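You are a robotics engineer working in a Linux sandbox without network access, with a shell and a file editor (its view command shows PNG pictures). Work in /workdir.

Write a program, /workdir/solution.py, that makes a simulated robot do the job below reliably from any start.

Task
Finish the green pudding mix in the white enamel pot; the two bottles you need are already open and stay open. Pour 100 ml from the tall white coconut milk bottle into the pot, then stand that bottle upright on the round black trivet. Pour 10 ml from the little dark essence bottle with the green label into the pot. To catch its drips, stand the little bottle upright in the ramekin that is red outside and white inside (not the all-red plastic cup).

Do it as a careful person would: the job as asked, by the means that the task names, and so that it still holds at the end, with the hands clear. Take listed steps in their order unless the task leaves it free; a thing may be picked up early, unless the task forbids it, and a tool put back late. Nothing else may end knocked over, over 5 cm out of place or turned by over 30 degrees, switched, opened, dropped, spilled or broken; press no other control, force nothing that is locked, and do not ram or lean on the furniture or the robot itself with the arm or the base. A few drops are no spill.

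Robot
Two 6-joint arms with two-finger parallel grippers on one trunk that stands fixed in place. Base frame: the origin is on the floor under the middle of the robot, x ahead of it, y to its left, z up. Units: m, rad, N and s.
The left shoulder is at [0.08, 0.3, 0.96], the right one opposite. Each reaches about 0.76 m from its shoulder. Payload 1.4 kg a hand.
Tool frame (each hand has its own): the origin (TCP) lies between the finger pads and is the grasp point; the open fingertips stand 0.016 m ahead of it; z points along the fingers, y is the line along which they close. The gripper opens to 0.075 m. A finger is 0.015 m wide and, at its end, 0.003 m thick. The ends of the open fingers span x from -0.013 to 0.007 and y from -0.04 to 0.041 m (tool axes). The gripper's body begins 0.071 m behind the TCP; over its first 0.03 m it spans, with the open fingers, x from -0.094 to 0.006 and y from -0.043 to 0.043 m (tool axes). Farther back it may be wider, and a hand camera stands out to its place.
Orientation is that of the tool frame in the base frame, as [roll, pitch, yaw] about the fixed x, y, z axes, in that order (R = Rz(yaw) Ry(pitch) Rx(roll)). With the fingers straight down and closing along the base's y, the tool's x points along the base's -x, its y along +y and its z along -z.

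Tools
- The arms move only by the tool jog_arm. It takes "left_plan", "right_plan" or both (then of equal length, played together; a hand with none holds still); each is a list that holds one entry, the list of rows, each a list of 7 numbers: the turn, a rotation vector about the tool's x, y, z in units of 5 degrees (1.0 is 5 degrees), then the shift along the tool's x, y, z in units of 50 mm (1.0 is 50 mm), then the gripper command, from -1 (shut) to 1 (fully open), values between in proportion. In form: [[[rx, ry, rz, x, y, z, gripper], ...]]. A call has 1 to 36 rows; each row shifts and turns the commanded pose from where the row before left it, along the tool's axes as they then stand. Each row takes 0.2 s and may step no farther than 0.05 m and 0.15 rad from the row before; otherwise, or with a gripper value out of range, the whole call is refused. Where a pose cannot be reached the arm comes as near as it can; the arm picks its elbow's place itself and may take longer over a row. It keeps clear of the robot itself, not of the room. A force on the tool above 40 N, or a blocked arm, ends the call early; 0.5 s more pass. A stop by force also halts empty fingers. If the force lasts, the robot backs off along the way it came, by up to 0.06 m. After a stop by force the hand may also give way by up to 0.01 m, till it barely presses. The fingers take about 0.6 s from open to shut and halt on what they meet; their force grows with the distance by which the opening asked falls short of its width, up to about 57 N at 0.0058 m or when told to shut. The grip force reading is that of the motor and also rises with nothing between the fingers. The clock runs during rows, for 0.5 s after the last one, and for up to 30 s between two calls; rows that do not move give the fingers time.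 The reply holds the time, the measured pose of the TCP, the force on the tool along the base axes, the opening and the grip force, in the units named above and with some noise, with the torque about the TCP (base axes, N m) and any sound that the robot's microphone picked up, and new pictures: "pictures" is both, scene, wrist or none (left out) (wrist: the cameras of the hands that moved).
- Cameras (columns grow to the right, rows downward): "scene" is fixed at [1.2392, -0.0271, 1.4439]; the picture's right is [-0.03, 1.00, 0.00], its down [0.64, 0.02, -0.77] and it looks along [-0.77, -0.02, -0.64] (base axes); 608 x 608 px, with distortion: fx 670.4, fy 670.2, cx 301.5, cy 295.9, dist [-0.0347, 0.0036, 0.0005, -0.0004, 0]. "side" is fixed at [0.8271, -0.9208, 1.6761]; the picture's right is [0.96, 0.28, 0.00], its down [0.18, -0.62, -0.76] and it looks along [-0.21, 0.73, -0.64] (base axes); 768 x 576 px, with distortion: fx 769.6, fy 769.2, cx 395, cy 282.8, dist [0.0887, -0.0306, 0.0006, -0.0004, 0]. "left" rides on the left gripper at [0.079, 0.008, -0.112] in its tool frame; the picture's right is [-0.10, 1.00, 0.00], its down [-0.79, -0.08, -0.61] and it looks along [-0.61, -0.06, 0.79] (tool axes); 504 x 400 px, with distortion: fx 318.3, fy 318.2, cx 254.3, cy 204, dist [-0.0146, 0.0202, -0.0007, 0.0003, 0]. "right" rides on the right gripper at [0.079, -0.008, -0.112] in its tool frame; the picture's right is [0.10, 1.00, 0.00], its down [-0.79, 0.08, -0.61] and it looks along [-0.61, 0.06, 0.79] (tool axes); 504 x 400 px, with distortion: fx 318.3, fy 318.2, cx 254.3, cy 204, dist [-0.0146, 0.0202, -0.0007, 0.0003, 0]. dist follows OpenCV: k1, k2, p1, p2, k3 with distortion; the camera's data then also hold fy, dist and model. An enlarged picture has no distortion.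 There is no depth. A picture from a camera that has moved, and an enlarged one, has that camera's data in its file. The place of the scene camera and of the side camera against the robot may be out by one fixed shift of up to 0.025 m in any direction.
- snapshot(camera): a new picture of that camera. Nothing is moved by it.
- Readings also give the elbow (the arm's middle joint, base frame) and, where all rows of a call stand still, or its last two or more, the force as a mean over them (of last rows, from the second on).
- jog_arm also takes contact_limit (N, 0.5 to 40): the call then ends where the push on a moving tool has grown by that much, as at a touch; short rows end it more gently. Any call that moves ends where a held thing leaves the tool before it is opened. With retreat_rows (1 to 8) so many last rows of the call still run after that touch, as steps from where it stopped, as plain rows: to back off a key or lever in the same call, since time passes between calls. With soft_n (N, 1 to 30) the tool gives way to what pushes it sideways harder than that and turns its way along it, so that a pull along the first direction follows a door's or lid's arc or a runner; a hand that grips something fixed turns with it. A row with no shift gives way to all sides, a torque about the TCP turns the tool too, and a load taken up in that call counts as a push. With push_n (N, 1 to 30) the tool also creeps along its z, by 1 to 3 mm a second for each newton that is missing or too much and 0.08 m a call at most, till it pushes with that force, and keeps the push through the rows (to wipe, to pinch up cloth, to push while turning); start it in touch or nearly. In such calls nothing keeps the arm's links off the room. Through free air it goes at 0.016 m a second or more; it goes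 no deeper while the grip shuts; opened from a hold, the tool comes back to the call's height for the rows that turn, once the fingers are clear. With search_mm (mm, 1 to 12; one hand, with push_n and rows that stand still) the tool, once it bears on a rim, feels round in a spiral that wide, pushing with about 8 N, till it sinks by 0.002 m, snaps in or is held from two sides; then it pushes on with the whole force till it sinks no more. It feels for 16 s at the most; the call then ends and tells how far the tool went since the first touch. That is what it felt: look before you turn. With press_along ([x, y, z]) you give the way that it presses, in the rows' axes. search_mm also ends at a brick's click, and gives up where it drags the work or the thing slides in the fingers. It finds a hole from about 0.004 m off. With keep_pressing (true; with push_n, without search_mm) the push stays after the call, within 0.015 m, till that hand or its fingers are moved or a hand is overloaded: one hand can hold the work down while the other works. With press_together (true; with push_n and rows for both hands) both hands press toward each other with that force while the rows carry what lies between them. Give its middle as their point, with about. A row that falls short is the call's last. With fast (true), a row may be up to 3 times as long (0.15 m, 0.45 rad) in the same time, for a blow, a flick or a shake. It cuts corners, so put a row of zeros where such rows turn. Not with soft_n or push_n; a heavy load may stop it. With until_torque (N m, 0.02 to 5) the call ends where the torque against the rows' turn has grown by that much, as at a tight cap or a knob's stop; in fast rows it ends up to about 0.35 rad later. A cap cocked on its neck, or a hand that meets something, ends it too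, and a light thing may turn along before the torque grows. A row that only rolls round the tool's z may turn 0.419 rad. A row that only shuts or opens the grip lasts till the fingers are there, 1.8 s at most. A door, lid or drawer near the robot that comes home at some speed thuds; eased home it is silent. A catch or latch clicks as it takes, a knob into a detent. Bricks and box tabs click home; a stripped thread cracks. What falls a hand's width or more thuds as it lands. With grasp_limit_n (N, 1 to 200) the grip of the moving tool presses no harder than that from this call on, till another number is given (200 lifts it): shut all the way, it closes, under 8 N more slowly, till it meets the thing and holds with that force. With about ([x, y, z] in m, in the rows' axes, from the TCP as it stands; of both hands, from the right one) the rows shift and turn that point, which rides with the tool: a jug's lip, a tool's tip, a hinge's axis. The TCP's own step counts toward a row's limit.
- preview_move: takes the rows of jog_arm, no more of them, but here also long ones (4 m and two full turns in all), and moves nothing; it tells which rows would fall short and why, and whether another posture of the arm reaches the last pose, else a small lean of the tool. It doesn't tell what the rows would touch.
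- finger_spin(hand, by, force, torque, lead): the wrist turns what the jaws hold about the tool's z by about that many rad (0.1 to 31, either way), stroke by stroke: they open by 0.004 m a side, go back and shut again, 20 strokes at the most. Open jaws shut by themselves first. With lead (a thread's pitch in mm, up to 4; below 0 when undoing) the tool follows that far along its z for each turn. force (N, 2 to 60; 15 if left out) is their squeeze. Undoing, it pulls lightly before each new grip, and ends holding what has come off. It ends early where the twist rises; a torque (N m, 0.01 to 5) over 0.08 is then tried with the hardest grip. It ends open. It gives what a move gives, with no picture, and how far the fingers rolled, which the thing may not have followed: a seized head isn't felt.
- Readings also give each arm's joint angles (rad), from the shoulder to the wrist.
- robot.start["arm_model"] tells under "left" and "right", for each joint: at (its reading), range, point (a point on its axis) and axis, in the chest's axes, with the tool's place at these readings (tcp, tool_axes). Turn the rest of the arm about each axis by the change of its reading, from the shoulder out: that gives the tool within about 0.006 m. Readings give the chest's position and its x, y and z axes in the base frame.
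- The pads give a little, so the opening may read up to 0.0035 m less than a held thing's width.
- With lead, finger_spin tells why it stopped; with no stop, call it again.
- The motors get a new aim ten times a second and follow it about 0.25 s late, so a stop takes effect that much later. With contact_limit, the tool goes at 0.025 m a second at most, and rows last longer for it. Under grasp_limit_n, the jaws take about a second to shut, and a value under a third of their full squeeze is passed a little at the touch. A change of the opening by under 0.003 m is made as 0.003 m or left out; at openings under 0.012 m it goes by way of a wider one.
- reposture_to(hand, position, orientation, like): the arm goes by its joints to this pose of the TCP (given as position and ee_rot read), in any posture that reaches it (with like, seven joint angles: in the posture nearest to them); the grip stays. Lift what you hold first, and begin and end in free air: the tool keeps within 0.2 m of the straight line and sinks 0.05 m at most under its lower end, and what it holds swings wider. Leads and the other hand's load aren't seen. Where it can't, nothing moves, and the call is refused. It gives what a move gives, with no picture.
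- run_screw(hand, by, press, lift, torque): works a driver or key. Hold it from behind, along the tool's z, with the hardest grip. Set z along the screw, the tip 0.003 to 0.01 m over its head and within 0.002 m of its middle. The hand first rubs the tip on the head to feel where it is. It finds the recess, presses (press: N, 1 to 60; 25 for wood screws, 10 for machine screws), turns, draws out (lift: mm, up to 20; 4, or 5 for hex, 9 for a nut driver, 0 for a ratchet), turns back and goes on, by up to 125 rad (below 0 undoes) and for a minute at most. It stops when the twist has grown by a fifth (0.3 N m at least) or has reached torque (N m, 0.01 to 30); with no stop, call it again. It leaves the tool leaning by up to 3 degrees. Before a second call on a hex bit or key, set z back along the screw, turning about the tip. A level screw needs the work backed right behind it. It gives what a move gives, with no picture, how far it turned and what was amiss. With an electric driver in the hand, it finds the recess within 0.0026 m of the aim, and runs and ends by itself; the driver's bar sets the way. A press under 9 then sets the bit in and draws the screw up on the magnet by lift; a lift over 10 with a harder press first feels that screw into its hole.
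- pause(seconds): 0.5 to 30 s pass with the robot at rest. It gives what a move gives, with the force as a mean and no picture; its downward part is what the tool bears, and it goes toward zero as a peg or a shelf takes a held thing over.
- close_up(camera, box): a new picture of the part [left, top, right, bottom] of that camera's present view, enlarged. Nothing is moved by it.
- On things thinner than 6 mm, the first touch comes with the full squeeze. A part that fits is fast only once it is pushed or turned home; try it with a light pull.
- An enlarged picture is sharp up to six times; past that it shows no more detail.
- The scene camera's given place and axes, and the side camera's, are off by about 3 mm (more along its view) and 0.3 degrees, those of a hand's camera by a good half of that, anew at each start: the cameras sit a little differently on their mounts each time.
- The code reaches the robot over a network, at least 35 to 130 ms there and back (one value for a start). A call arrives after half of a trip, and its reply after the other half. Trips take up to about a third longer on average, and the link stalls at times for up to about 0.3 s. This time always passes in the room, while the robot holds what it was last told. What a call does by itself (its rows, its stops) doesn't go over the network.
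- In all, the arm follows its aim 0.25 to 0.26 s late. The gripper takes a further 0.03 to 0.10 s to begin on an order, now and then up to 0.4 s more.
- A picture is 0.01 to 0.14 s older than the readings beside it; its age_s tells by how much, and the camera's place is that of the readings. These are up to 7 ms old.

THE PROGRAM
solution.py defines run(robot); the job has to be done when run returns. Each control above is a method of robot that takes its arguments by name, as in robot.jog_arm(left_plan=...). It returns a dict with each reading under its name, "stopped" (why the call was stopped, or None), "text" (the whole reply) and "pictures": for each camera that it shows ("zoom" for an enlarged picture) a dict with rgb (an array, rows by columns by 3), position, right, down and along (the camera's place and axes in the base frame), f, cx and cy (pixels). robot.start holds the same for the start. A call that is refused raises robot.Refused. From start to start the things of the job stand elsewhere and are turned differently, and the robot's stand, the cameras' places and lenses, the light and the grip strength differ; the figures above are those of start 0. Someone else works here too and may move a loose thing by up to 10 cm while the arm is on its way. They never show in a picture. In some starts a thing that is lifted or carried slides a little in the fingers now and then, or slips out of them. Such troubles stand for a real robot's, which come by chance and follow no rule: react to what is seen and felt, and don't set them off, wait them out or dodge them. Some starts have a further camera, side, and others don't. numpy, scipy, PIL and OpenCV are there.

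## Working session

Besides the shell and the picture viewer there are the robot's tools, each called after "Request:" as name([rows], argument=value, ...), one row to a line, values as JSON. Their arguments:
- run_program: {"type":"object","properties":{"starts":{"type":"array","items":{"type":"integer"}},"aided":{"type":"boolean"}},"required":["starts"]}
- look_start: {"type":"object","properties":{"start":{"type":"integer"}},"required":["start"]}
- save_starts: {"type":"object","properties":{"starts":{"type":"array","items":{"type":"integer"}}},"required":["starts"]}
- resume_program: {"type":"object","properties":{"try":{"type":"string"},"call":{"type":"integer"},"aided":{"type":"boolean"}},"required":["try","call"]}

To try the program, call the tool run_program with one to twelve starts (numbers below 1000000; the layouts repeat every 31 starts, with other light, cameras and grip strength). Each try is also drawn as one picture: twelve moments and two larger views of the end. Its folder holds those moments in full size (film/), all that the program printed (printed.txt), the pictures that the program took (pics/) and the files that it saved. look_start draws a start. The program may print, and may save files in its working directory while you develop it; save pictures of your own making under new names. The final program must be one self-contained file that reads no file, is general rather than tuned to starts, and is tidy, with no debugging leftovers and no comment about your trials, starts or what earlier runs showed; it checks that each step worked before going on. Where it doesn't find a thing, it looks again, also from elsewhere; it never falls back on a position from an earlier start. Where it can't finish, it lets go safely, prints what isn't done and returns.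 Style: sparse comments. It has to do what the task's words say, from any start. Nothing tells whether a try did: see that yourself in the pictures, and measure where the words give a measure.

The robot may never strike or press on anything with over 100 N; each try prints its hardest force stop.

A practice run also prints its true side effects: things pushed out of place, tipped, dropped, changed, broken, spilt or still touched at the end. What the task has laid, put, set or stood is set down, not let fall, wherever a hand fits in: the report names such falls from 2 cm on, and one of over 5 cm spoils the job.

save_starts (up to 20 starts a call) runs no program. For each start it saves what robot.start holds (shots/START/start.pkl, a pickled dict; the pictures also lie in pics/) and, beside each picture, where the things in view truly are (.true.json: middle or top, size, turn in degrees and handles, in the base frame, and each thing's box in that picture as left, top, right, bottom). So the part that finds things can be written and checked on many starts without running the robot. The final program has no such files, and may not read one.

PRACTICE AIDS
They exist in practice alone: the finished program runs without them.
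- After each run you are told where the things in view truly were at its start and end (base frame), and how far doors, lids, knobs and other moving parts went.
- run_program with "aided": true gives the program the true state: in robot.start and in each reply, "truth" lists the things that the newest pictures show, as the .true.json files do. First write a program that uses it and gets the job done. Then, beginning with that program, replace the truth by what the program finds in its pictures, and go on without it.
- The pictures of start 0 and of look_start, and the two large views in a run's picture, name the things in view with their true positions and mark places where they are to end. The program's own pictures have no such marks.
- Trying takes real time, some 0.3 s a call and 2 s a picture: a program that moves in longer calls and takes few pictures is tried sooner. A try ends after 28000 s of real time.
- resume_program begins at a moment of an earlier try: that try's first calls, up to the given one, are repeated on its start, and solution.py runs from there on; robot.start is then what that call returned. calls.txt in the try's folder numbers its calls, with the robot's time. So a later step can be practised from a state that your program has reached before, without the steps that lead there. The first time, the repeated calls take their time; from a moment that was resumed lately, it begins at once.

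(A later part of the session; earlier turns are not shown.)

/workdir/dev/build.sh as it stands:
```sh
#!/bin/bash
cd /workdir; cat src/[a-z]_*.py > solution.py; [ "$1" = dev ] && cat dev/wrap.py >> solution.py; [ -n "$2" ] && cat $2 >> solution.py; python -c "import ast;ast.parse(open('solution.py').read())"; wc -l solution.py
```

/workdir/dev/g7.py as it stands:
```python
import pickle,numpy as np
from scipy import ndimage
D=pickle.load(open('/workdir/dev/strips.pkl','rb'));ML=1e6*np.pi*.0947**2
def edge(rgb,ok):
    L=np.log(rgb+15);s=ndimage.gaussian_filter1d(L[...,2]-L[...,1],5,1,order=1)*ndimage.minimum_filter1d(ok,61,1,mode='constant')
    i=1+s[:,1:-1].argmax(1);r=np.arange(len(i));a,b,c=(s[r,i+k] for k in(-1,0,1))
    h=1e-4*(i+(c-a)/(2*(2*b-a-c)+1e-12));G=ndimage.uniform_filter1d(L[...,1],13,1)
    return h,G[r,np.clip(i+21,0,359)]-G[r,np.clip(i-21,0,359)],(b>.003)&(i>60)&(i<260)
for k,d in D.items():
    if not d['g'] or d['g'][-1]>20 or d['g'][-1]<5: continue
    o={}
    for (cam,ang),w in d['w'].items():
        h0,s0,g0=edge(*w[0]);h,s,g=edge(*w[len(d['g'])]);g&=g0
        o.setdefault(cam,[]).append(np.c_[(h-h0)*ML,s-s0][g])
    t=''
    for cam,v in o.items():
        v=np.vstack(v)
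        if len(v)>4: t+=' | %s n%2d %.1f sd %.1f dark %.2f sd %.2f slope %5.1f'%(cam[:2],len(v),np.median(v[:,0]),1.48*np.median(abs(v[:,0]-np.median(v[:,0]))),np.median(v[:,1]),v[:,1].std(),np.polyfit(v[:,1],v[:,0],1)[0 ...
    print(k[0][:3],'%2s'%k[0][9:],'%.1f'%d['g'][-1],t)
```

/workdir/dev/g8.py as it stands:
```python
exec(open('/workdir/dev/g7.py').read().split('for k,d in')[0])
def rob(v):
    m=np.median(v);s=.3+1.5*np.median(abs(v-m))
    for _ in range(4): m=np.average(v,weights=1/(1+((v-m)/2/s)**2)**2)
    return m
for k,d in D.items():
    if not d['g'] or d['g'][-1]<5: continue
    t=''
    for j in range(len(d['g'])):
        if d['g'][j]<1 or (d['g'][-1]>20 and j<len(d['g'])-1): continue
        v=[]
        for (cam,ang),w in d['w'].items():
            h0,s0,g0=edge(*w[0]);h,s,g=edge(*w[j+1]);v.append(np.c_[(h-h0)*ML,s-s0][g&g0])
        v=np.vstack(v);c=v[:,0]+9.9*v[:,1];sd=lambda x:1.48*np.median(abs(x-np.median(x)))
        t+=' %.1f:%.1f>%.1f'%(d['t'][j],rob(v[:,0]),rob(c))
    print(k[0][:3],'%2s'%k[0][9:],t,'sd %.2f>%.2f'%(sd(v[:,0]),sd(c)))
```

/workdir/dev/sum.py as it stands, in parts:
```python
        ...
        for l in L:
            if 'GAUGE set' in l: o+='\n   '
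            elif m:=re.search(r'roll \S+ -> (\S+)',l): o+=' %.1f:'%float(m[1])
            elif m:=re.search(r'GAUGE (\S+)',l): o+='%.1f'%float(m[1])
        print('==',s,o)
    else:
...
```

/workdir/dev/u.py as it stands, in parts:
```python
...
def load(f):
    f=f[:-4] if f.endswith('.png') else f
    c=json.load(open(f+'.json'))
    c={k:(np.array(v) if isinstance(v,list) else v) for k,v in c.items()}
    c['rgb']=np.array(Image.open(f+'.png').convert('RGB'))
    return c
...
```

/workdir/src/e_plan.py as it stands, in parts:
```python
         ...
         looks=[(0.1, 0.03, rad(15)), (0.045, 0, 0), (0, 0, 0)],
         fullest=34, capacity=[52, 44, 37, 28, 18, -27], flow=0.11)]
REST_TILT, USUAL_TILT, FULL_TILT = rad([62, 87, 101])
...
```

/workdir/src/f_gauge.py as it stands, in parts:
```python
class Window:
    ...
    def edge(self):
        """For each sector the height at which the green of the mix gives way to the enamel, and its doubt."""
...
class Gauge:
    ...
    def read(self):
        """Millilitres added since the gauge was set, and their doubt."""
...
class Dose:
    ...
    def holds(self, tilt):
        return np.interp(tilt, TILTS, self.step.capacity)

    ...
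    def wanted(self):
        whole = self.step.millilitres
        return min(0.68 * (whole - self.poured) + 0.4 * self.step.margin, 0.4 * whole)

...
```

```bash
cd /workdir && cat dev/sum.py; cat > dev/e1.py <<'E'
exec(open('/workdir/dev/g8.py').read().split('for k,d in D.items')[0])
import re,glob
out={}
for k,d in D.items():
    if not d['g'] or not 5<d['g'][-1]<20: continue
    g=[]
    for j in range(len(d['g'])):
        v=np.vstack([np.c_[(e[0]-r[0])*ML,e[1]-r[1]][e[2]&r[2]] for w in d['w'].values() for r,e in [(edge(*w[0]),edge(*w[j+1]))]]);g.append(rob(v[:,0]+9.9*v[:,1]))
    out[k[0]]=np.c_[d['t'],g]
for f in sorted(glob.glob('/workdir/runs/025_*/log.txt')):
    t=open(f).read().split('GAUGE set')[-1]
    out[f.split('/')[-2]]=np.array(re.findall(r'roll \S+ -> (\S+)\n(?:.*\n)*?.*GAUGE (\S+) ',t),float)
pickle.dump(out,open('/workdir/dev/ess.pkl','wb'))
for k,v in out.items():
    print(k[:3],'%2s'%k[9:],' '.join('%+.1f:%.1f'%tuple(x) for x in np.diff(v,axis=0) if x[1]>.3 or x[0]<2))
E
python dev/e1.py
```

```text
import sys,re,glob
# compact view of run logs: python dev/sum.py 014 [tags regex] [starts]
run=sys.argv[1];pat=sys.argv[2] if len(sys.argv)>2 else 'pulses';only=sys.argv[3:]
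for f in sorted(glob.glob(f'/workdir/runs/{run}_start*/log.txt'),key=lambda f:int(re.findall(r'start(\d+)',f)[0])):
    s=re.findall(r'start(\d+)',f)[0]
    if only and s not in only: continue
    L=[re.sub(r'^\[(\d+) \d+s p\d+\]',r'\1',l.rstrip()) for l in open(f)]
    if pat=='pulses':
        o=''
        for l in L:
            if 'GAUGE set' in l: o+='\n   '
            elif m:=re.search(r'roll \S+ -> (\S+)',l): o+=' %.1f:'%float(m[1])
            elif m:=re.search(r'GAUGE (\S+)',l): o+='%.1f'%float(m[1])
        print('==',s,o)
    else:
        print('==',s)
        for l in L:
            if re.search(pat,l): print('  ',re.sub(r' +',' ',re.sub(r'np.float64|bottle | dq.*|centre ','',l))[:170])
019 11 +3.0:4.1 +2.1:2.1 +1.1:0.5 +2.4:4.8
019 16 +2.5:2.7 +2.3:3.9 +1.5:2.4 +0.6:1.3 +0.1:-0.1 +0.7:0.8
019 17 +3.1:4.7 +1.8:3.5 +1.0:1.1 +0.6:1.4 -0.1:-0.1 +0.5:0.9
019 18 +3.0:5.1 +0.1:-0.0 +1.9:3.1 +0.8:1.5 +0.9:0.6 +0.1:0.8
019 19 +2.0:0.5 +2.4:3.6 +2.4:3.7 +0.5:0.7 +0.8:1.9
019  2 +2.5:5.4 +1.6:3.4 +0.7:-0.5 +1.6:2.9
019 20 +3.1:3.0 +2.1:1.9 +2.6:3.2 +0.6:1.2 -1.8:0.1 +0.9:-0.1 +0.9:0.4 +0.5:1.0
019  3 +2.8:4.1 +2.0:3.7 +0.9:0.8 +1.4:2.4
019  5 +3.1:5.1 +1.6:0.9 +2.0:2.6 +0.6:1.1 +0.4:-0.0 +0.5:0.1 -0.4:0.4
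019  6 +2.8:1.1 +2.4:4.9 +1.0:1.1 +1.2:2.8 +0.4:0.1 +0.8:1.5
019  8 +2.8:0.5 +2.4:4.3 +1.8:3.1 +1.0:1.3 +0.2:0.9 -0.2:0.1 +0.7:-0.0 +0.0:0.8
019  9 +2.8:1.2 +2.4:2.4 +2.2:4.8 +1.0:1.0 +0.5:0.9 +0.3:0.0 +0.3:0.5
021 16 +2.6:5.0 +2.0:2.6 +1.5:1.5 +0.7:0.8 +0.5:0.6 +0.5:0.8
021  3 +2.6:3.6 +2.2:4.5 +1.1:1.6 +0.2:0.7 -0.2:-0.0 +0.8:0.8
021  9 +2.8:3.5 +2.2:5.5 +0.5:0.4 +0.8:1.1 +0.4:0.1
023 19 +3.0:3.5 +2.2:4.0 +1.4:1.9 +0.3:-0.0 +1.3:1.8
023  3 +3.0:5.1 +1.6:2.2 +2.0:3.0 +0.0:-0.1 +0.9:1.5
023  6 +2.9:3.3 +2.2:2.0 +1.8:3.5 +1.0:1.1 +0.6:0.9 -0.1:0.5
025 14 +2.8:2.2 +2.1:2.6 +2.1:3.7 +0.0:0.8 +0.1:-0.3 +0.5:0.4 +0.3:0.6
025 21 +2.6:4.4 +2.0:3.5 +0.7:0.5 +0.6:0.9 +0.2:0.0 +0.8:1.3
025 22 +2.8:5.2 +1.0:2.0 +1.2:2.4
025 24 +3.0:2.2 +2.0:3.8 +1.2:1.3 +1.1:2.2
025 25 +2.7:1.7 +2.2:1.9 +2.7:4.6 +0.1:0.5 +0.7:-0.1 +0.3:1.0
025 26 +2.9:4.3 +1.8:4.3 -0.0:0.4 +0.4:-0.2 +0.5:1.5
025 27 +3.0:4.6 +1.9:5.2
025 28 +2.9:0.8 +2.6:4.4 +1.7:1.9 +0.7:0.6 +1.0:2.0
025 29 +2.9:0.9 +2.7:4.0 +1.6:3.4 +0.5:0.0 +1.1:3.5
025 30 +3.0:4.8 +2.0:3.3 +0.6:0.8 +0.2:0.0 +1.0:1.2
025  4 +3.0:5.2 +1.6:2.4 +0.7:0.1 +1.1:1.6 -0.2:0.6
025  7 +2.8:1.3 +2.2:3.8 +1.8:3.2 +0.4:1.2 -0.4:-0.1 +0.6:0.5
```

```bash
cd /workdir && cat > dev/e2.py <<'E'
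import pickle,numpy as np
from scipy import optimize
D=pickle.load(open('/workdir/dev/ess.pkl','rb'))
def sim(t,on,s,k,n,c=0):
    g=0;o=[]
    for x in t:
        head=s*(x-on)+c*(x-on)**2-g
        if head>0:
            e=head
            for _ in range(10): e-=min(e,k*e**n/10)
            g+=head-e
        o.append(g)
    return np.array(o)
K=list(D)
def res(x,split=False):
    r=[sim(D[k][:,0],x[4+i],*x[:4])-D[k][:,1] for i,k in enumerate(K)]
    return r if split else np.concatenate(r)
on=[np.interp(2,np.maximum.accumulate(D[k][:,1])+1e-6*np.arange(len(D[k])),D[k][:,0])-1.8 for k in K]
f=optimize.least_squares(res,np.r_[1.8,.4,2,0,on]);print(f.x[:4].round(3),np.sqrt(np.mean(f.fun[np.concatenate([D[k][:,1] for k in K])>.4]**2)))
for i,(k,r) in enumerate(zip(K,res(f.x,True))):
    print(k[:3],'%2s'%k[9:],'on %.1f'%f.x[4+i],' '.join('%.1f(%+.1f)'%(g,-e) for g,e in zip(D[k][:,1],r) if g>.4 or e>.2))
E
python dev/e2.py
```

```text
[ 1.893  1.24   1.823 -0.042] 0.5310497177693336
019 11 on 86.6 4.0(+1.2) 6.1(-0.2) 6.6(-1.4) 11.4(+0.2)
019 16 on 80.5 2.8(-0.2) 6.6(-0.2) 9.1(+0.0) 10.3(+0.4) 10.3(+0.0) 11.1(+0.1)
019 17 on 84.9 4.6(-0.5) 8.1(+0.2) 9.2(-0.2) 10.6(+0.2) 10.5(+0.1) 11.5(+0.5)
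019 18 on 85.7 5.1(+0.2) 5.0(-0.3) 8.1(+0.0) 9.6(+0.3) 10.3(-0.2) 11.1(+0.2)
019 19 on 84.1 0.6(+0.3) 4.2(-0.1) 7.9(-0.1) 8.6(-0.4) 10.5(+0.4)
019  2 on 84.2 0.1(-1.0) 5.5(+0.2) 8.9(+1.1) 8.4(-0.5) 11.3(+0.2)
019 20 on 87.2 3.1(+1.5) 5.0(-0.1) 8.2(-0.7) 9.5(-0.4) 9.6(-0.3) 9.5(-0.4) 9.9(-0.2) 10.9(+0.2)
019  3 on 82.6 4.1(-0.2) 7.8(+0.3) 8.6(-0.3) 10.9(+0.2)
019  5 on 89.2 5.1(+1.9) 6.0(+0.1) 8.7(-0.2) 9.8(+0.0) 9.7(-0.6) 9.9(-1.1) 10.3(-0.7)
019  6 on 84.1 1.1(-0.8) 6.0(+0.1) 7.1(-0.4) 9.9(+0.6) 10.1(+0.1) 11.6(+0.6)
019  8 on 82.1 0.5(-0.5) 4.8(-0.3) 8.0(+0.1) 9.3(-0.0) 10.2(+0.4) 10.3(+0.4) 10.2(-0.3) 11.1(+0.3)
019  9 on 85.0 1.3(+0.7) 3.7(-0.8) 8.5(+0.6) 9.4(-0.0) 10.4(+0.2) 10.4(-0.3) 10.9(-0.2)
021 16 on 80.3 4.9(+1.1) 7.5(+0.4) 9.0(-0.3) 9.8(-0.5) 10.4(-0.7) 11.2(-0.6)
021  3 on 82.6 0.1(-0.2) 3.7(-1.0) 8.2(+0.1) 9.8(+0.1) 10.5(+0.4) 10.4(+0.3) 11.3(+0.5)
021  9 on 85.3 3.5(-1.2) 9.0(+0.9) 9.3(+0.4) 10.4(+0.3) 10.6(-0.2)
023 19 on 86.0 3.5(-0.1) 7.5(+0.4) 9.4(+0.2) 9.4(-0.4) 11.2(-0.2)
023  3 on 82.7 5.1(+0.2) 7.3(-0.1) 10.3(+0.0) 10.2(-0.3) 11.7(+0.1)
023  6 on 84.1 3.3(+0.8) 5.3(-0.8) 8.8(+0.0) 9.9(-0.2) 10.8(-0.2) 11.3(+0.2)
025 14 on 88.6 -0.4(-0.4) -0.3(-0.3) 1.9(+0.4) 4.5(-0.5) 8.2(-0.1) 9.0(+0.5) 8.7(-0.0) 9.1(-0.2) 9.7(-0.0)
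025 21 on 82.4 4.4(+0.2) 7.9(+0.5) 8.4(-0.1) 9.3(-0.1) 9.3(-0.4) 10.7(-0.1)
025 22 on 82.0 0.1(-0.7) 5.2(-0.1) 7.2(+0.1) 9.6(+0.7)
025 24 on 86.7 2.3(-0.2) 6.1(+0.3) 7.4(-0.4) 9.6(+0.3)
025 25 on 84.7 1.8(+1.3) 3.7(-0.4) 8.3(+0.1) 8.8(+0.2) 8.7(-0.9) 9.7(-0.3)
025 26 on 84.5 0.1(-0.6) 4.5(-1.1) 8.8(+0.4) 9.2(+0.6) 9.0(+0.0) 10.6(+0.9)
025 27 on 84.3 0.2(-0.5) 4.8(-0.9) 10.0(+1.5)
025 28 on 85.0 0.8(+0.4) 5.2(+0.6) 7.1(-0.2) 7.7(-0.7) 9.7(-0.1)
025 29 on 84.7 0.9(-0.1) 4.9(-0.7) 8.2(+0.2) 8.2(-0.6) 11.8(+1.5)
025 30 on 85.3 4.7(+0.1) 8.0(+0.3) 8.8(+0.1) 8.8(-0.3) 10.0(-0.3)
025  4 on 85.4 5.4(+0.6) 7.7(+0.4) 7.8(-0.6) 9.4(-0.5) 9.9(-0.0)
025  7 on 81.4 1.3(-0.7) 5.1(-0.5) 8.3(-0.0) 9.5(+0.5) 9.4(+0.4) 9.9(+0.6)/workdir/dev/e2.py:10: RuntimeWarning: overflow encountered in scalar power
  for _ in range(10): e-=min(e,k*e**n/10)
/workdir/dev/e2.py:11: RuntimeWarning: invalid value encountered in scalar subtract
  g+=head-e
```

```bash
cd /workdir && cat > dev/e3.py <<'E'
import numpy as np
rng=np.random.default_rng(0)
def trial(kT,frac,add,margin,hyp,cap=4):
    on=rng.uniform(81,89);g=0;poured=0;content=34;holds=lambda t:np.interp(t,[60,70,75,80,85,110],[52,44,37,28,18,-27])
    ex=lambda w:(w+np.sqrt(w*w+4*w/kT))/2;r=0
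    for n in range(1,31):
        w=min(frac*(10-poured)+add,cap)
        t=np.interp(content-ex(w),[-27,18,28,37,44,52],[110,85,80,75,70,60])+rng.normal(0,.17)
        x=t-on+(rng.normal(0,.42) if hyp==0 else 0);head=1.89*x-.042*x*abs(x)-g;dg=0
        if head>0:
            e=head
            for _ in range(10): e-=min(e,(3 if hyp==0 else 1.24)*e**1.82/10)
            dg=head-e;g+=dg
        if hyp==0: r=g+rng.normal(0,.1)
        elif dg>.6 or abs(r-g)>1.2: r=g+rng.normal(0,.5)
        gain=r-poured;content=holds(t)+ex(max(gain,0)+.15)-max(gain,0);poured=r
        if poured>10-margin: break
    return g,n
for a in [(.33,.68,.2,.5),(1.1,.68,.2,.5),(1.1,.55,.15,.5),(1.1,.5,.1,.5),(1.1,.5,.1,.6),(1.1,.4,.1,.5),(2,.5,.1,.5)]:
    t=''
    for hyp in (0,1):
        v=np.array([trial(*a,hyp) for _ in range(1500)]);t+=' | mean %.2f sd %.2f >1: %.3f >1.5: %.3f n %.1f max %d'%(v[:,0].mean(),v[:,0].std(),(abs(v[:,0]-10)>1).mean(),(abs(v[:,0]-10)>1.5).mean(),v[:,1].mean(),v[:,1].max())
    print(a,t)
E
python dev/e3.py
```

```text
(0.33, 0.68, 0.2, 0.5)  | mean 10.12 sd 0.53 >1: 0.075 >1.5: 0.021 n 7.2 max 11 | mean 10.08 sd 0.59 >1: 0.091 >1.5: 0.007 n 7.5 max 13
(1.1, 0.68, 0.2, 0.5)  | mean 10.08 sd 0.47 >1: 0.051 >1.5: 0.007 n 8.0 max 13 | mean 10.06 sd 0.58 >1: 0.065 >1.5: 0.005 n 8.5 max 17
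(1.1, 0.55, 0.15, 0.5)  | mean 10.02 sd 0.44 >1: 0.035 >1.5: 0.006 n 8.8 max 14 | mean 10.11 sd 0.59 >1: 0.065 >1.5: 0.004 n 9.7 max 18
(1.1, 0.5, 0.1, 0.5)  | mean 9.95 sd 0.41 >1: 0.019 >1.5: 0.001 n 9.4 max 16 | mean 10.07 sd 0.60 >1: 0.062 >1.5: 0.009 n 10.5 max 29
(1.1, 0.5, 0.1, 0.6)  | mean 9.87 sd 0.43 >1: 0.017 >1.5: 0.003 n 9.1 max 14 | mean 10.01 sd 0.57 >1: 0.061 >1.5: 0.005 n 10.2 max 20
(1.1, 0.4, 0.1, 0.5)  | mean 9.90 sd 0.37 >1: 0.015 >1.5: 0.000 n 10.8 max 23 | mean 10.11 sd 0.56 >1: 0.054 >1.5: 0.004 n 12.2 max 30
(2, 0.5, 0.1, 0.5)  | mean 9.94 sd 0.40 >1: 0.013 >1.5: 0.002 n 9.7 max 17 | mean 10.11 sd 0.57 >1: 0.053 >1.5: 0.008 n 11.1 max 29
```

```bash
cd /workdir && sed -i 's/min(0.68 \* (whole - self.poured) + 0.4 \* self.step.margin/min(0.55 * (whole - self.poured) + 0.3 * self.step.margin/' src/f_gauge.py && sed -i 's/flow=0.11)/flow=0.37)/' src/e_plan.py && grep -n "0.55 \*" src/f_gauge.py; python dev/sum.py 025 '!!|PUT|recov|grasp (False|True)|find.*False|look.*False|set_down|stands|track.*False' | cut -c1-140
```

```text
95:        return min(0.55 * (whole - self.poured) + 0.3 * self.step.margin, 0.4 * whole)
== 4
   14 find essence False [0.381 0.105 0.76 ] err [-3.9 -8.7 0. ]
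   22 grasp True ((9.9), array([110.5, 2.3]))
   75 set_down True droop 4.1
   78 stands True seen True true offset [ 2. 5. 18.] tilt 0
   93 grasp True ((29.1), array([50. , 5.3]))
   171 set_down True droop -2.6
   174 stands True seen True true offset [3. 2. 8.] tilt 0
   175 stands True seen True true offset [ 2. 5. 18.] tilt 0
   176 stands True seen True true offset [3. 2. 8.] tilt 0
== 7
   11 find mould False
   21 find mould False
   31 grasp True ((14.8), array([111.6, 3. ]))
   96 set_down True droop 4.9
   99 stands True seen True true offset [-1. -1. 18.] tilt 0
   113 grasp True ((34.3), array([43.4, 8.6]))
   176 set_down True droop -17.3
   179 stands True seen True true offset [ 1. -3. 8.] tilt 0
   180 stands True seen True true offset [-1. -1. 18.] tilt 0
   181 stands True seen True true offset [ 1. -3. 8.] tilt 0
== 14
   10 find mould False
   19 find mould False
   28 grasp True ((15.1), array([113.1, 2.8]))
   80 set_down True droop 18.0
   83 stands True seen True true offset [ 1. 2. 18.] tilt 0
   89 find mould False
   100 grasp True ((29.3), array([49.2, 6.3]))
   174 set_down True droop 19.8
   179 stands True seen True true offset [-6. 13. 8.] tilt 0
   180 stands True seen True true offset [ 1. 2. 18.] tilt 0
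   181 stands True seen True true offset [-6. 13. 8.] tilt 0
== 21
   21 grasp True ((14.8), array([113.7, 2.2]))
   79 set_down True droop -11.1
   82 stands True seen True true offset [ 4. 2. 18.] tilt 0
   98 grasp True ((44.2), array([46. , 7.9]))
   123 set_down True droop -6.1
   123 PUT BACK
   139 grasp True ((30.6), array([41.1, 12. ]))
   217 set_down True droop -7.0
   220 stands True seen True true offset [-1. 8. 8.] tilt 0
   221 stands True seen True true offset [ 4. 2. 18.] tilt 0
   222 stands True seen True true offset [-1. 8. 8.] tilt 0
== 22
   28 grasp True ((15.2), array([111.8, 1.9]))
   86 set_down True droop -13.0
   89 stands True seen True true offset [ 2. -3. 18.] tilt 0
   107 grasp True ((33.5), array([48.8, 6.4]))
   109 !! stopped in row 8 (right hand): the held thing left the tool; the commanded pose is now the measured one []
   112 recovered right
   129 grasp True ((30.6), array([42. , 9.2]))
   191 set_down True droop -6.5
   194 stands True seen True true offset [3. 1. 8.] tilt 0
   195 stands True seen True true offset [ 2. -3. 18.] tilt 0
   196 stands True seen True true offset [3. 1. 8.] tilt 0
== 24
   10 find trivet False
   15 find trivet False
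   19 find trivet False
   23 find trivet False
   33 find ramekin False [0.246 0.066 0.76 ] err [ 11.6 -13.9 0. ]
   34 find trivet False [ 0.456 -0.12 0.76 ] err [-14. -18.9 0. ]
   35 find essence False [0.481 0.083 0.76 ] err [ 12.7 -16.1 0. ]
   43 grasp True ((15.0), array([114.5, 1. ]))
   45 !! stopped in row 9 (right hand): the held thing left the tool; the commanded pose is now the measured one []
   48 recovered right
   50 find trivet False [ 0.441 -0.099 0.76 ] err [-29.3 1.8 0. ]
   59 find mould False [0.349 0.417 0.76 ] err [-3.1 7.6 0. ]
   59 find essence False [0.465 0.104 0.76 ] err [-2.7 4.6 0. ]
   69 grasp True ((15.2), array([110.4, 3.9]))
   121 set_down True droop 7.4
   124 stands True seen True true offset [ 6. 4. 18.] tilt 0
   139 grasp True ((30.6), array([41.5, 9.8]))
   190 find ramekin False [0.231 0.085 0.76 ] err [-2.9 5.3 0. ]
   196 find ramekin False [0.232 0.086 0.76 ] err [-2.3 6. 0. ]
   206 set_down True droop 11.7
   209 stands True seen True true offset [-3. 2. 8.] tilt 0
   210 stands True seen True true offset [ 6. 4. 18.] tilt 0
   211 stands True seen True true offset [-3. 2. 8.] tilt 0
== 25
   23 grasp True ((15.3), array([114.2, 2.3]))
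   75 set_down True droop -7.5
   79 stands True seen True true offset [ 2. -1. 18.] tilt 0
   98 grasp True ((29.7), array([49.1, 6.4]))
   167 set_down True droop -1.2
   170 stands True seen True true offset [-1. 2. 8.] tilt 0
   171 stands True seen True true offset [ 2. -1. 18.] tilt 0
   172 stands True seen True true offset [-1. 2. 8.] tilt 0
== 26
   27 grasp True ((15.2), array([113.1, 3.5]))
   66 find trivet False [ 0.611 -0.224 0.76 ] err [-4.3 9.3 0. ]
   81 set_down True droop 2.3
   84 stands True seen True true offset [ 0. 3. 18.] tilt 0
   99 grasp True ((29.8), array([47.1, 7.3]))
   168 set_down True droop 4.0
   171 stands True seen True true offset [-1. 2. 8.] tilt 0
   172 stands True seen True true offset [ 0. 3. 18.] tilt 0
   173 stands True seen True true offset [-1. 2. 8.] tilt 0
== 27
   26 grasp True ((10.0), array([113.6, 2.4]))
   77 find trivet False [ 0.705 -0.299 0.76 ] err [ 0.9 -4.1 0. ]
   92 set_down True droop -4.4
   95 stands True seen True true offset [-1. 2. 18.] tilt 0
   108 grasp True ((34.0), array([44.4, 7.5]))
   163 set_down True droop -0.6
   166 stands True seen True true offset [7. 0. 8.] tilt 0
   167 stands True seen True true offset [-1. 2. 18.] tilt 0
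   168 stands True seen True true offset [7. 0. 8.] tilt 0
== 28
   13 find essence False [0.283 0.072 0.76 ] err [-14.9 9.3 0. ]
   24 grasp True ((19.8), array([116.6, 2.3]))
   94 set_down True droop 3.8
   97 stands True seen True true offset [ 2. 2. 18.] tilt 0
   113 grasp True ((34.0), array([45.9, 7.2]))
   185 set_down True droop 4.7
   188 stands True seen True true offset [5. 8. 8.] tilt 0
   189 stands True seen True true offset [ 2. 2. 18.] tilt 0
   190 stands True seen True true offset [5. 8. 8.] tilt 0
== 29
   9 find trivet False
   9 find mould False
   13 find trivet False
   15 find trivet False
   17 find trivet False
   30 find trivet False [0.388 0.044 0.76 ] err [-14.7 1.6 0. ]
   30 find mould False
   41 grasp True ((15.2), array([112.9, 3.2]))
   92 find trivet False [0.393 0.026 0.76 ] err [ -9.8 -16.1 0. ]
   108 set_down True droop -11.0
   111 stands True seen True true offset [ 2. 2. 18.] tilt 0
   116 find mould False
   126 grasp True ((29.9), array([43.3, 7.8]))
   192 set_down True droop 1.6
   196 find essence False [0.558 0.253 0.771] err [2.2 0.7 3. ]
   196 stands True seen False true offset [ 9. -5. 8.] tilt 0
   197 stands True seen True true offset [ 2. 2. 18.] tilt 0
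   198 find essence False [0.558 0.253 0.771] err [2.2 0.7 3. ]
   198 stands True seen False true offset [ 9. -5. 8.] tilt 0
== 30
   13 find essence False [0.35 0.198 0.76 ] err [6.4 7.5 0. ]
   23 grasp True ((14.9), array([113.2, 3. ]))
   87 set_down True droop 8.2
   90 stands True seen True true offset [ 5. 1. 18.] tilt 0
   103 grasp True ((33.8), array([44.6, 8.1]))
   181 set_down True droop 12.3
   184 stands True seen True true offset [2. 7. 8.] tilt 0
   185 stands True seen True true offset [ 5. 1. 18.] tilt 0
   186 stands True seen True true offset [2. 7. 8.] tilt 0
```

```bash
cd /workdir && cat dev/mont.py | head -20; grep -n "window\|GAUGE set" runs/025_start14/log.txt | sed -n '1,6p;11,18p'; for s in 21 24 25 26 27 28 29 30 4 7 22; do echo $s $(grep -B3 "GAUGE set" runs/025_start$s/log.txt | grep window | awk '{print $6}'); done
```

```text
import sys
from PIL import Image, ImageDraw
def mont(files,out,cols,w=None,labels=None):
    ims=[Image.open(f).convert('RGB') if isinstance(f,str) else Image.fromarray(f) for f in files]
    if w: ims=[i.resize((w,int(i.height*w/i.width)),Image.LANCZOS) for i in ims]
    W=max(i.width for i in ims);H=max(i.height for i in ims)
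    rows=(len(ims)+cols-1)//cols
    m=Image.new('RGB',(W*cols,H*rows))
    for k,i in enumerate(ims):
        lab=labels[k] if labels else (files[k].split('/')[-1][:-4] if isinstance(files[k],str) else str(k))
        ImageDraw.Draw(i).text((3,3),str(lab),fill=(255,255,0))
        m.paste(i,((k%cols)*W,(k//cols)*H))
    m.save(out)
if __name__=='__main__':
    mont(sys.argv[3:],'/workdir/dev/m.png',int(sys.argv[1]),int(sys.argv[2]) or None)
72:[39 44s p31]   window scene 1 32.2 inf
73:[40 44s p32]   window scene 12 43.1 0.6
74:[41 44s p33]   window scene 0 32.2 inf
75:[41 44s p33] GAUGE set 1
80:[45 54s p35]   window scene 12 43.1 0.6
86:[49 64s p37]   window scene 12 43.8 0.7
186:[111 165s p71]   window scene 0 32.2 inf
187:[112 165s p72]   window scene 0 32.2 inf
188:[113 165s p73]   window scene 8 45.4 0.5
189:[113 165s p73] GAUGE set 1
194:[117 174s p75]   window scene 8 45.6 0.5
200:[121 184s p77]   window scene 8 45.7 0.5
206:[125 193s p79]   window scene 8 45.4 0.5
212:[129 203s p81]   window scene 8 45.6 0.5
21 12 12 3 12 12 12 12 12 12
24 12 12 12 12 7 0
25 12 12 12 12 10 0
26 8 12 12 1 10 12
27 12 12 12 0 7 12
28 12 12 12 12 12 12
29 1 11 12 12 10 0
30 12 10 12 12 12 12
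4 12 11 8 12 12 12
7 12 12 12 2 12 12
22 11 12 12 3 8 12
```

```bash
cd /workdir && F=($(ls runs/025_start14/pics/*.png)); python dev/mont.py 3 300 ${F[30]} ${F[31]} ${F[32]} ${F[70]} ${F[71]} ${F[72]}
```

```text
(no output)
```

View /workdir/dev/m.png

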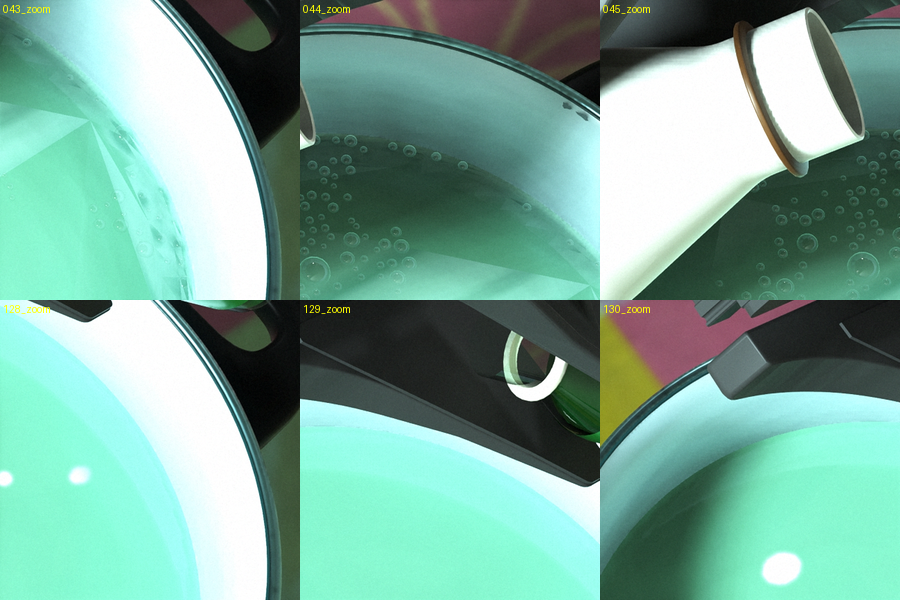

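```bash
cd /workdir && for f in runs/018_*/log.txt runs/019_*/log.txt; do echo $(dirname $f | cut -c6-) $(grep -B6 "GAUGE set" $f | grep -E "window|GAUGE" | awk '{printf "%s ", ($4=="GAUGE")?"|":$6}'); done; F=($(ls runs/019_start16/pics/*.png)); n=$(grep "GAUGE set" runs/019_start16/log.txt | sed -E 's/.* p([0-9]+)\].*/\1/'); set -- $n; python dev/mont.py 6 200 ${F[@]:$(($1-6)):6} ${F[@]:$(($2-6)):6}
```

```text
018_start0 12 12 12 12 11 12 | 12 12 12 12 11 0 |
018_start1 12 12 12 12 5 0 | 12 12 12 12 1 0 |
018_start10 11 11 12 12 7 0 | 12 12 12 12 12 12 |
018_start12 11 12 12 12 12 12 | 12 12 12 12 12 12 |
018_start13 12 12 12 9 12 11 | 12 12 11 0 3 11 |
018_start14 0 0 9 12 11 12 | 0 0 8 12 12 12 |
018_start15 12 11 0 11 12 0 | 12 12 12 12 12 12 |
018_start23 11 12 12 12 11 12 | 12 12 12 12 12 12 |
019_start11 12 11 12 12 12 11 | 12 12 12 0 3 12 |
019_start16 4 2 1 12 9 12 | 1 0 0 12 12 12 |
019_start17 12 12 12 12 12 12 | 12 12 12 12 12 12 | 12 12 12 12 12 12 |
019_start18 12 12 12 12 12 12 | 10 12 12 12 12 12 |
019_start19 12 8 0 12 12 11 | 12 9 12 0 11 11 |
019_start2 12 12 12 0 0 9 | 0 9 12 12 9 0 |
019_start20 12 12 12 11 12 12 | 11 0 12 12 2 12 |
019_start3 12 12 12 12 12 12 | 12 2 11 12 12 12 |
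019_start5 12 12 11 12 12 12 | 12 12 5 12 12 12 |
019_start6 12 12 11 12 12 12 | 12 12 12 5 9 12 |
019_start8 12 12 12 12 12 12 | 11 2 12 8 9 7 |
019_start9 12 12 12 12 12 12 | 12 12 12 12 12 12 |
```

View /workdir/dev/m.png

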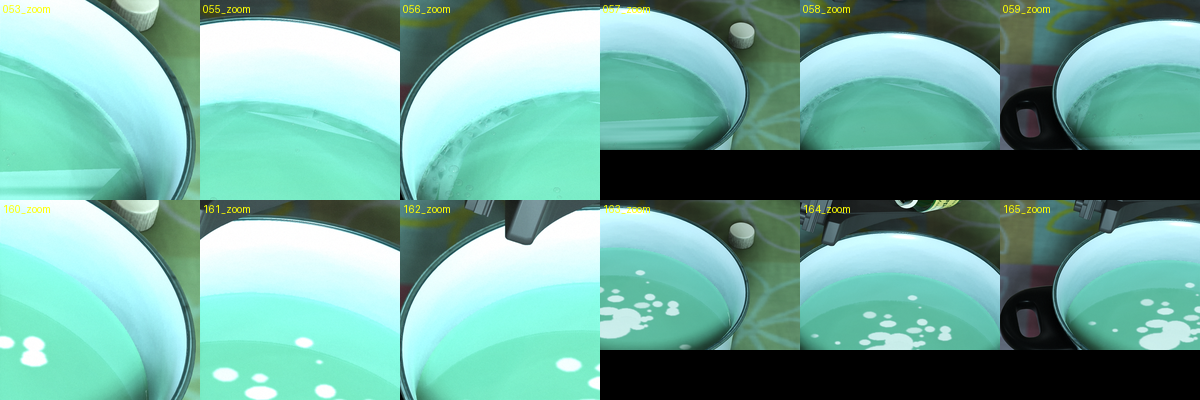

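```bash
cd /workdir; dev/build.sh dev && timeout 500 python dev/fake.py 3 | tail -3
```

```text
1401 solution.py
3 poured [100.0, 10.0] stood 2 t 182.99999999999855 pics 72
```

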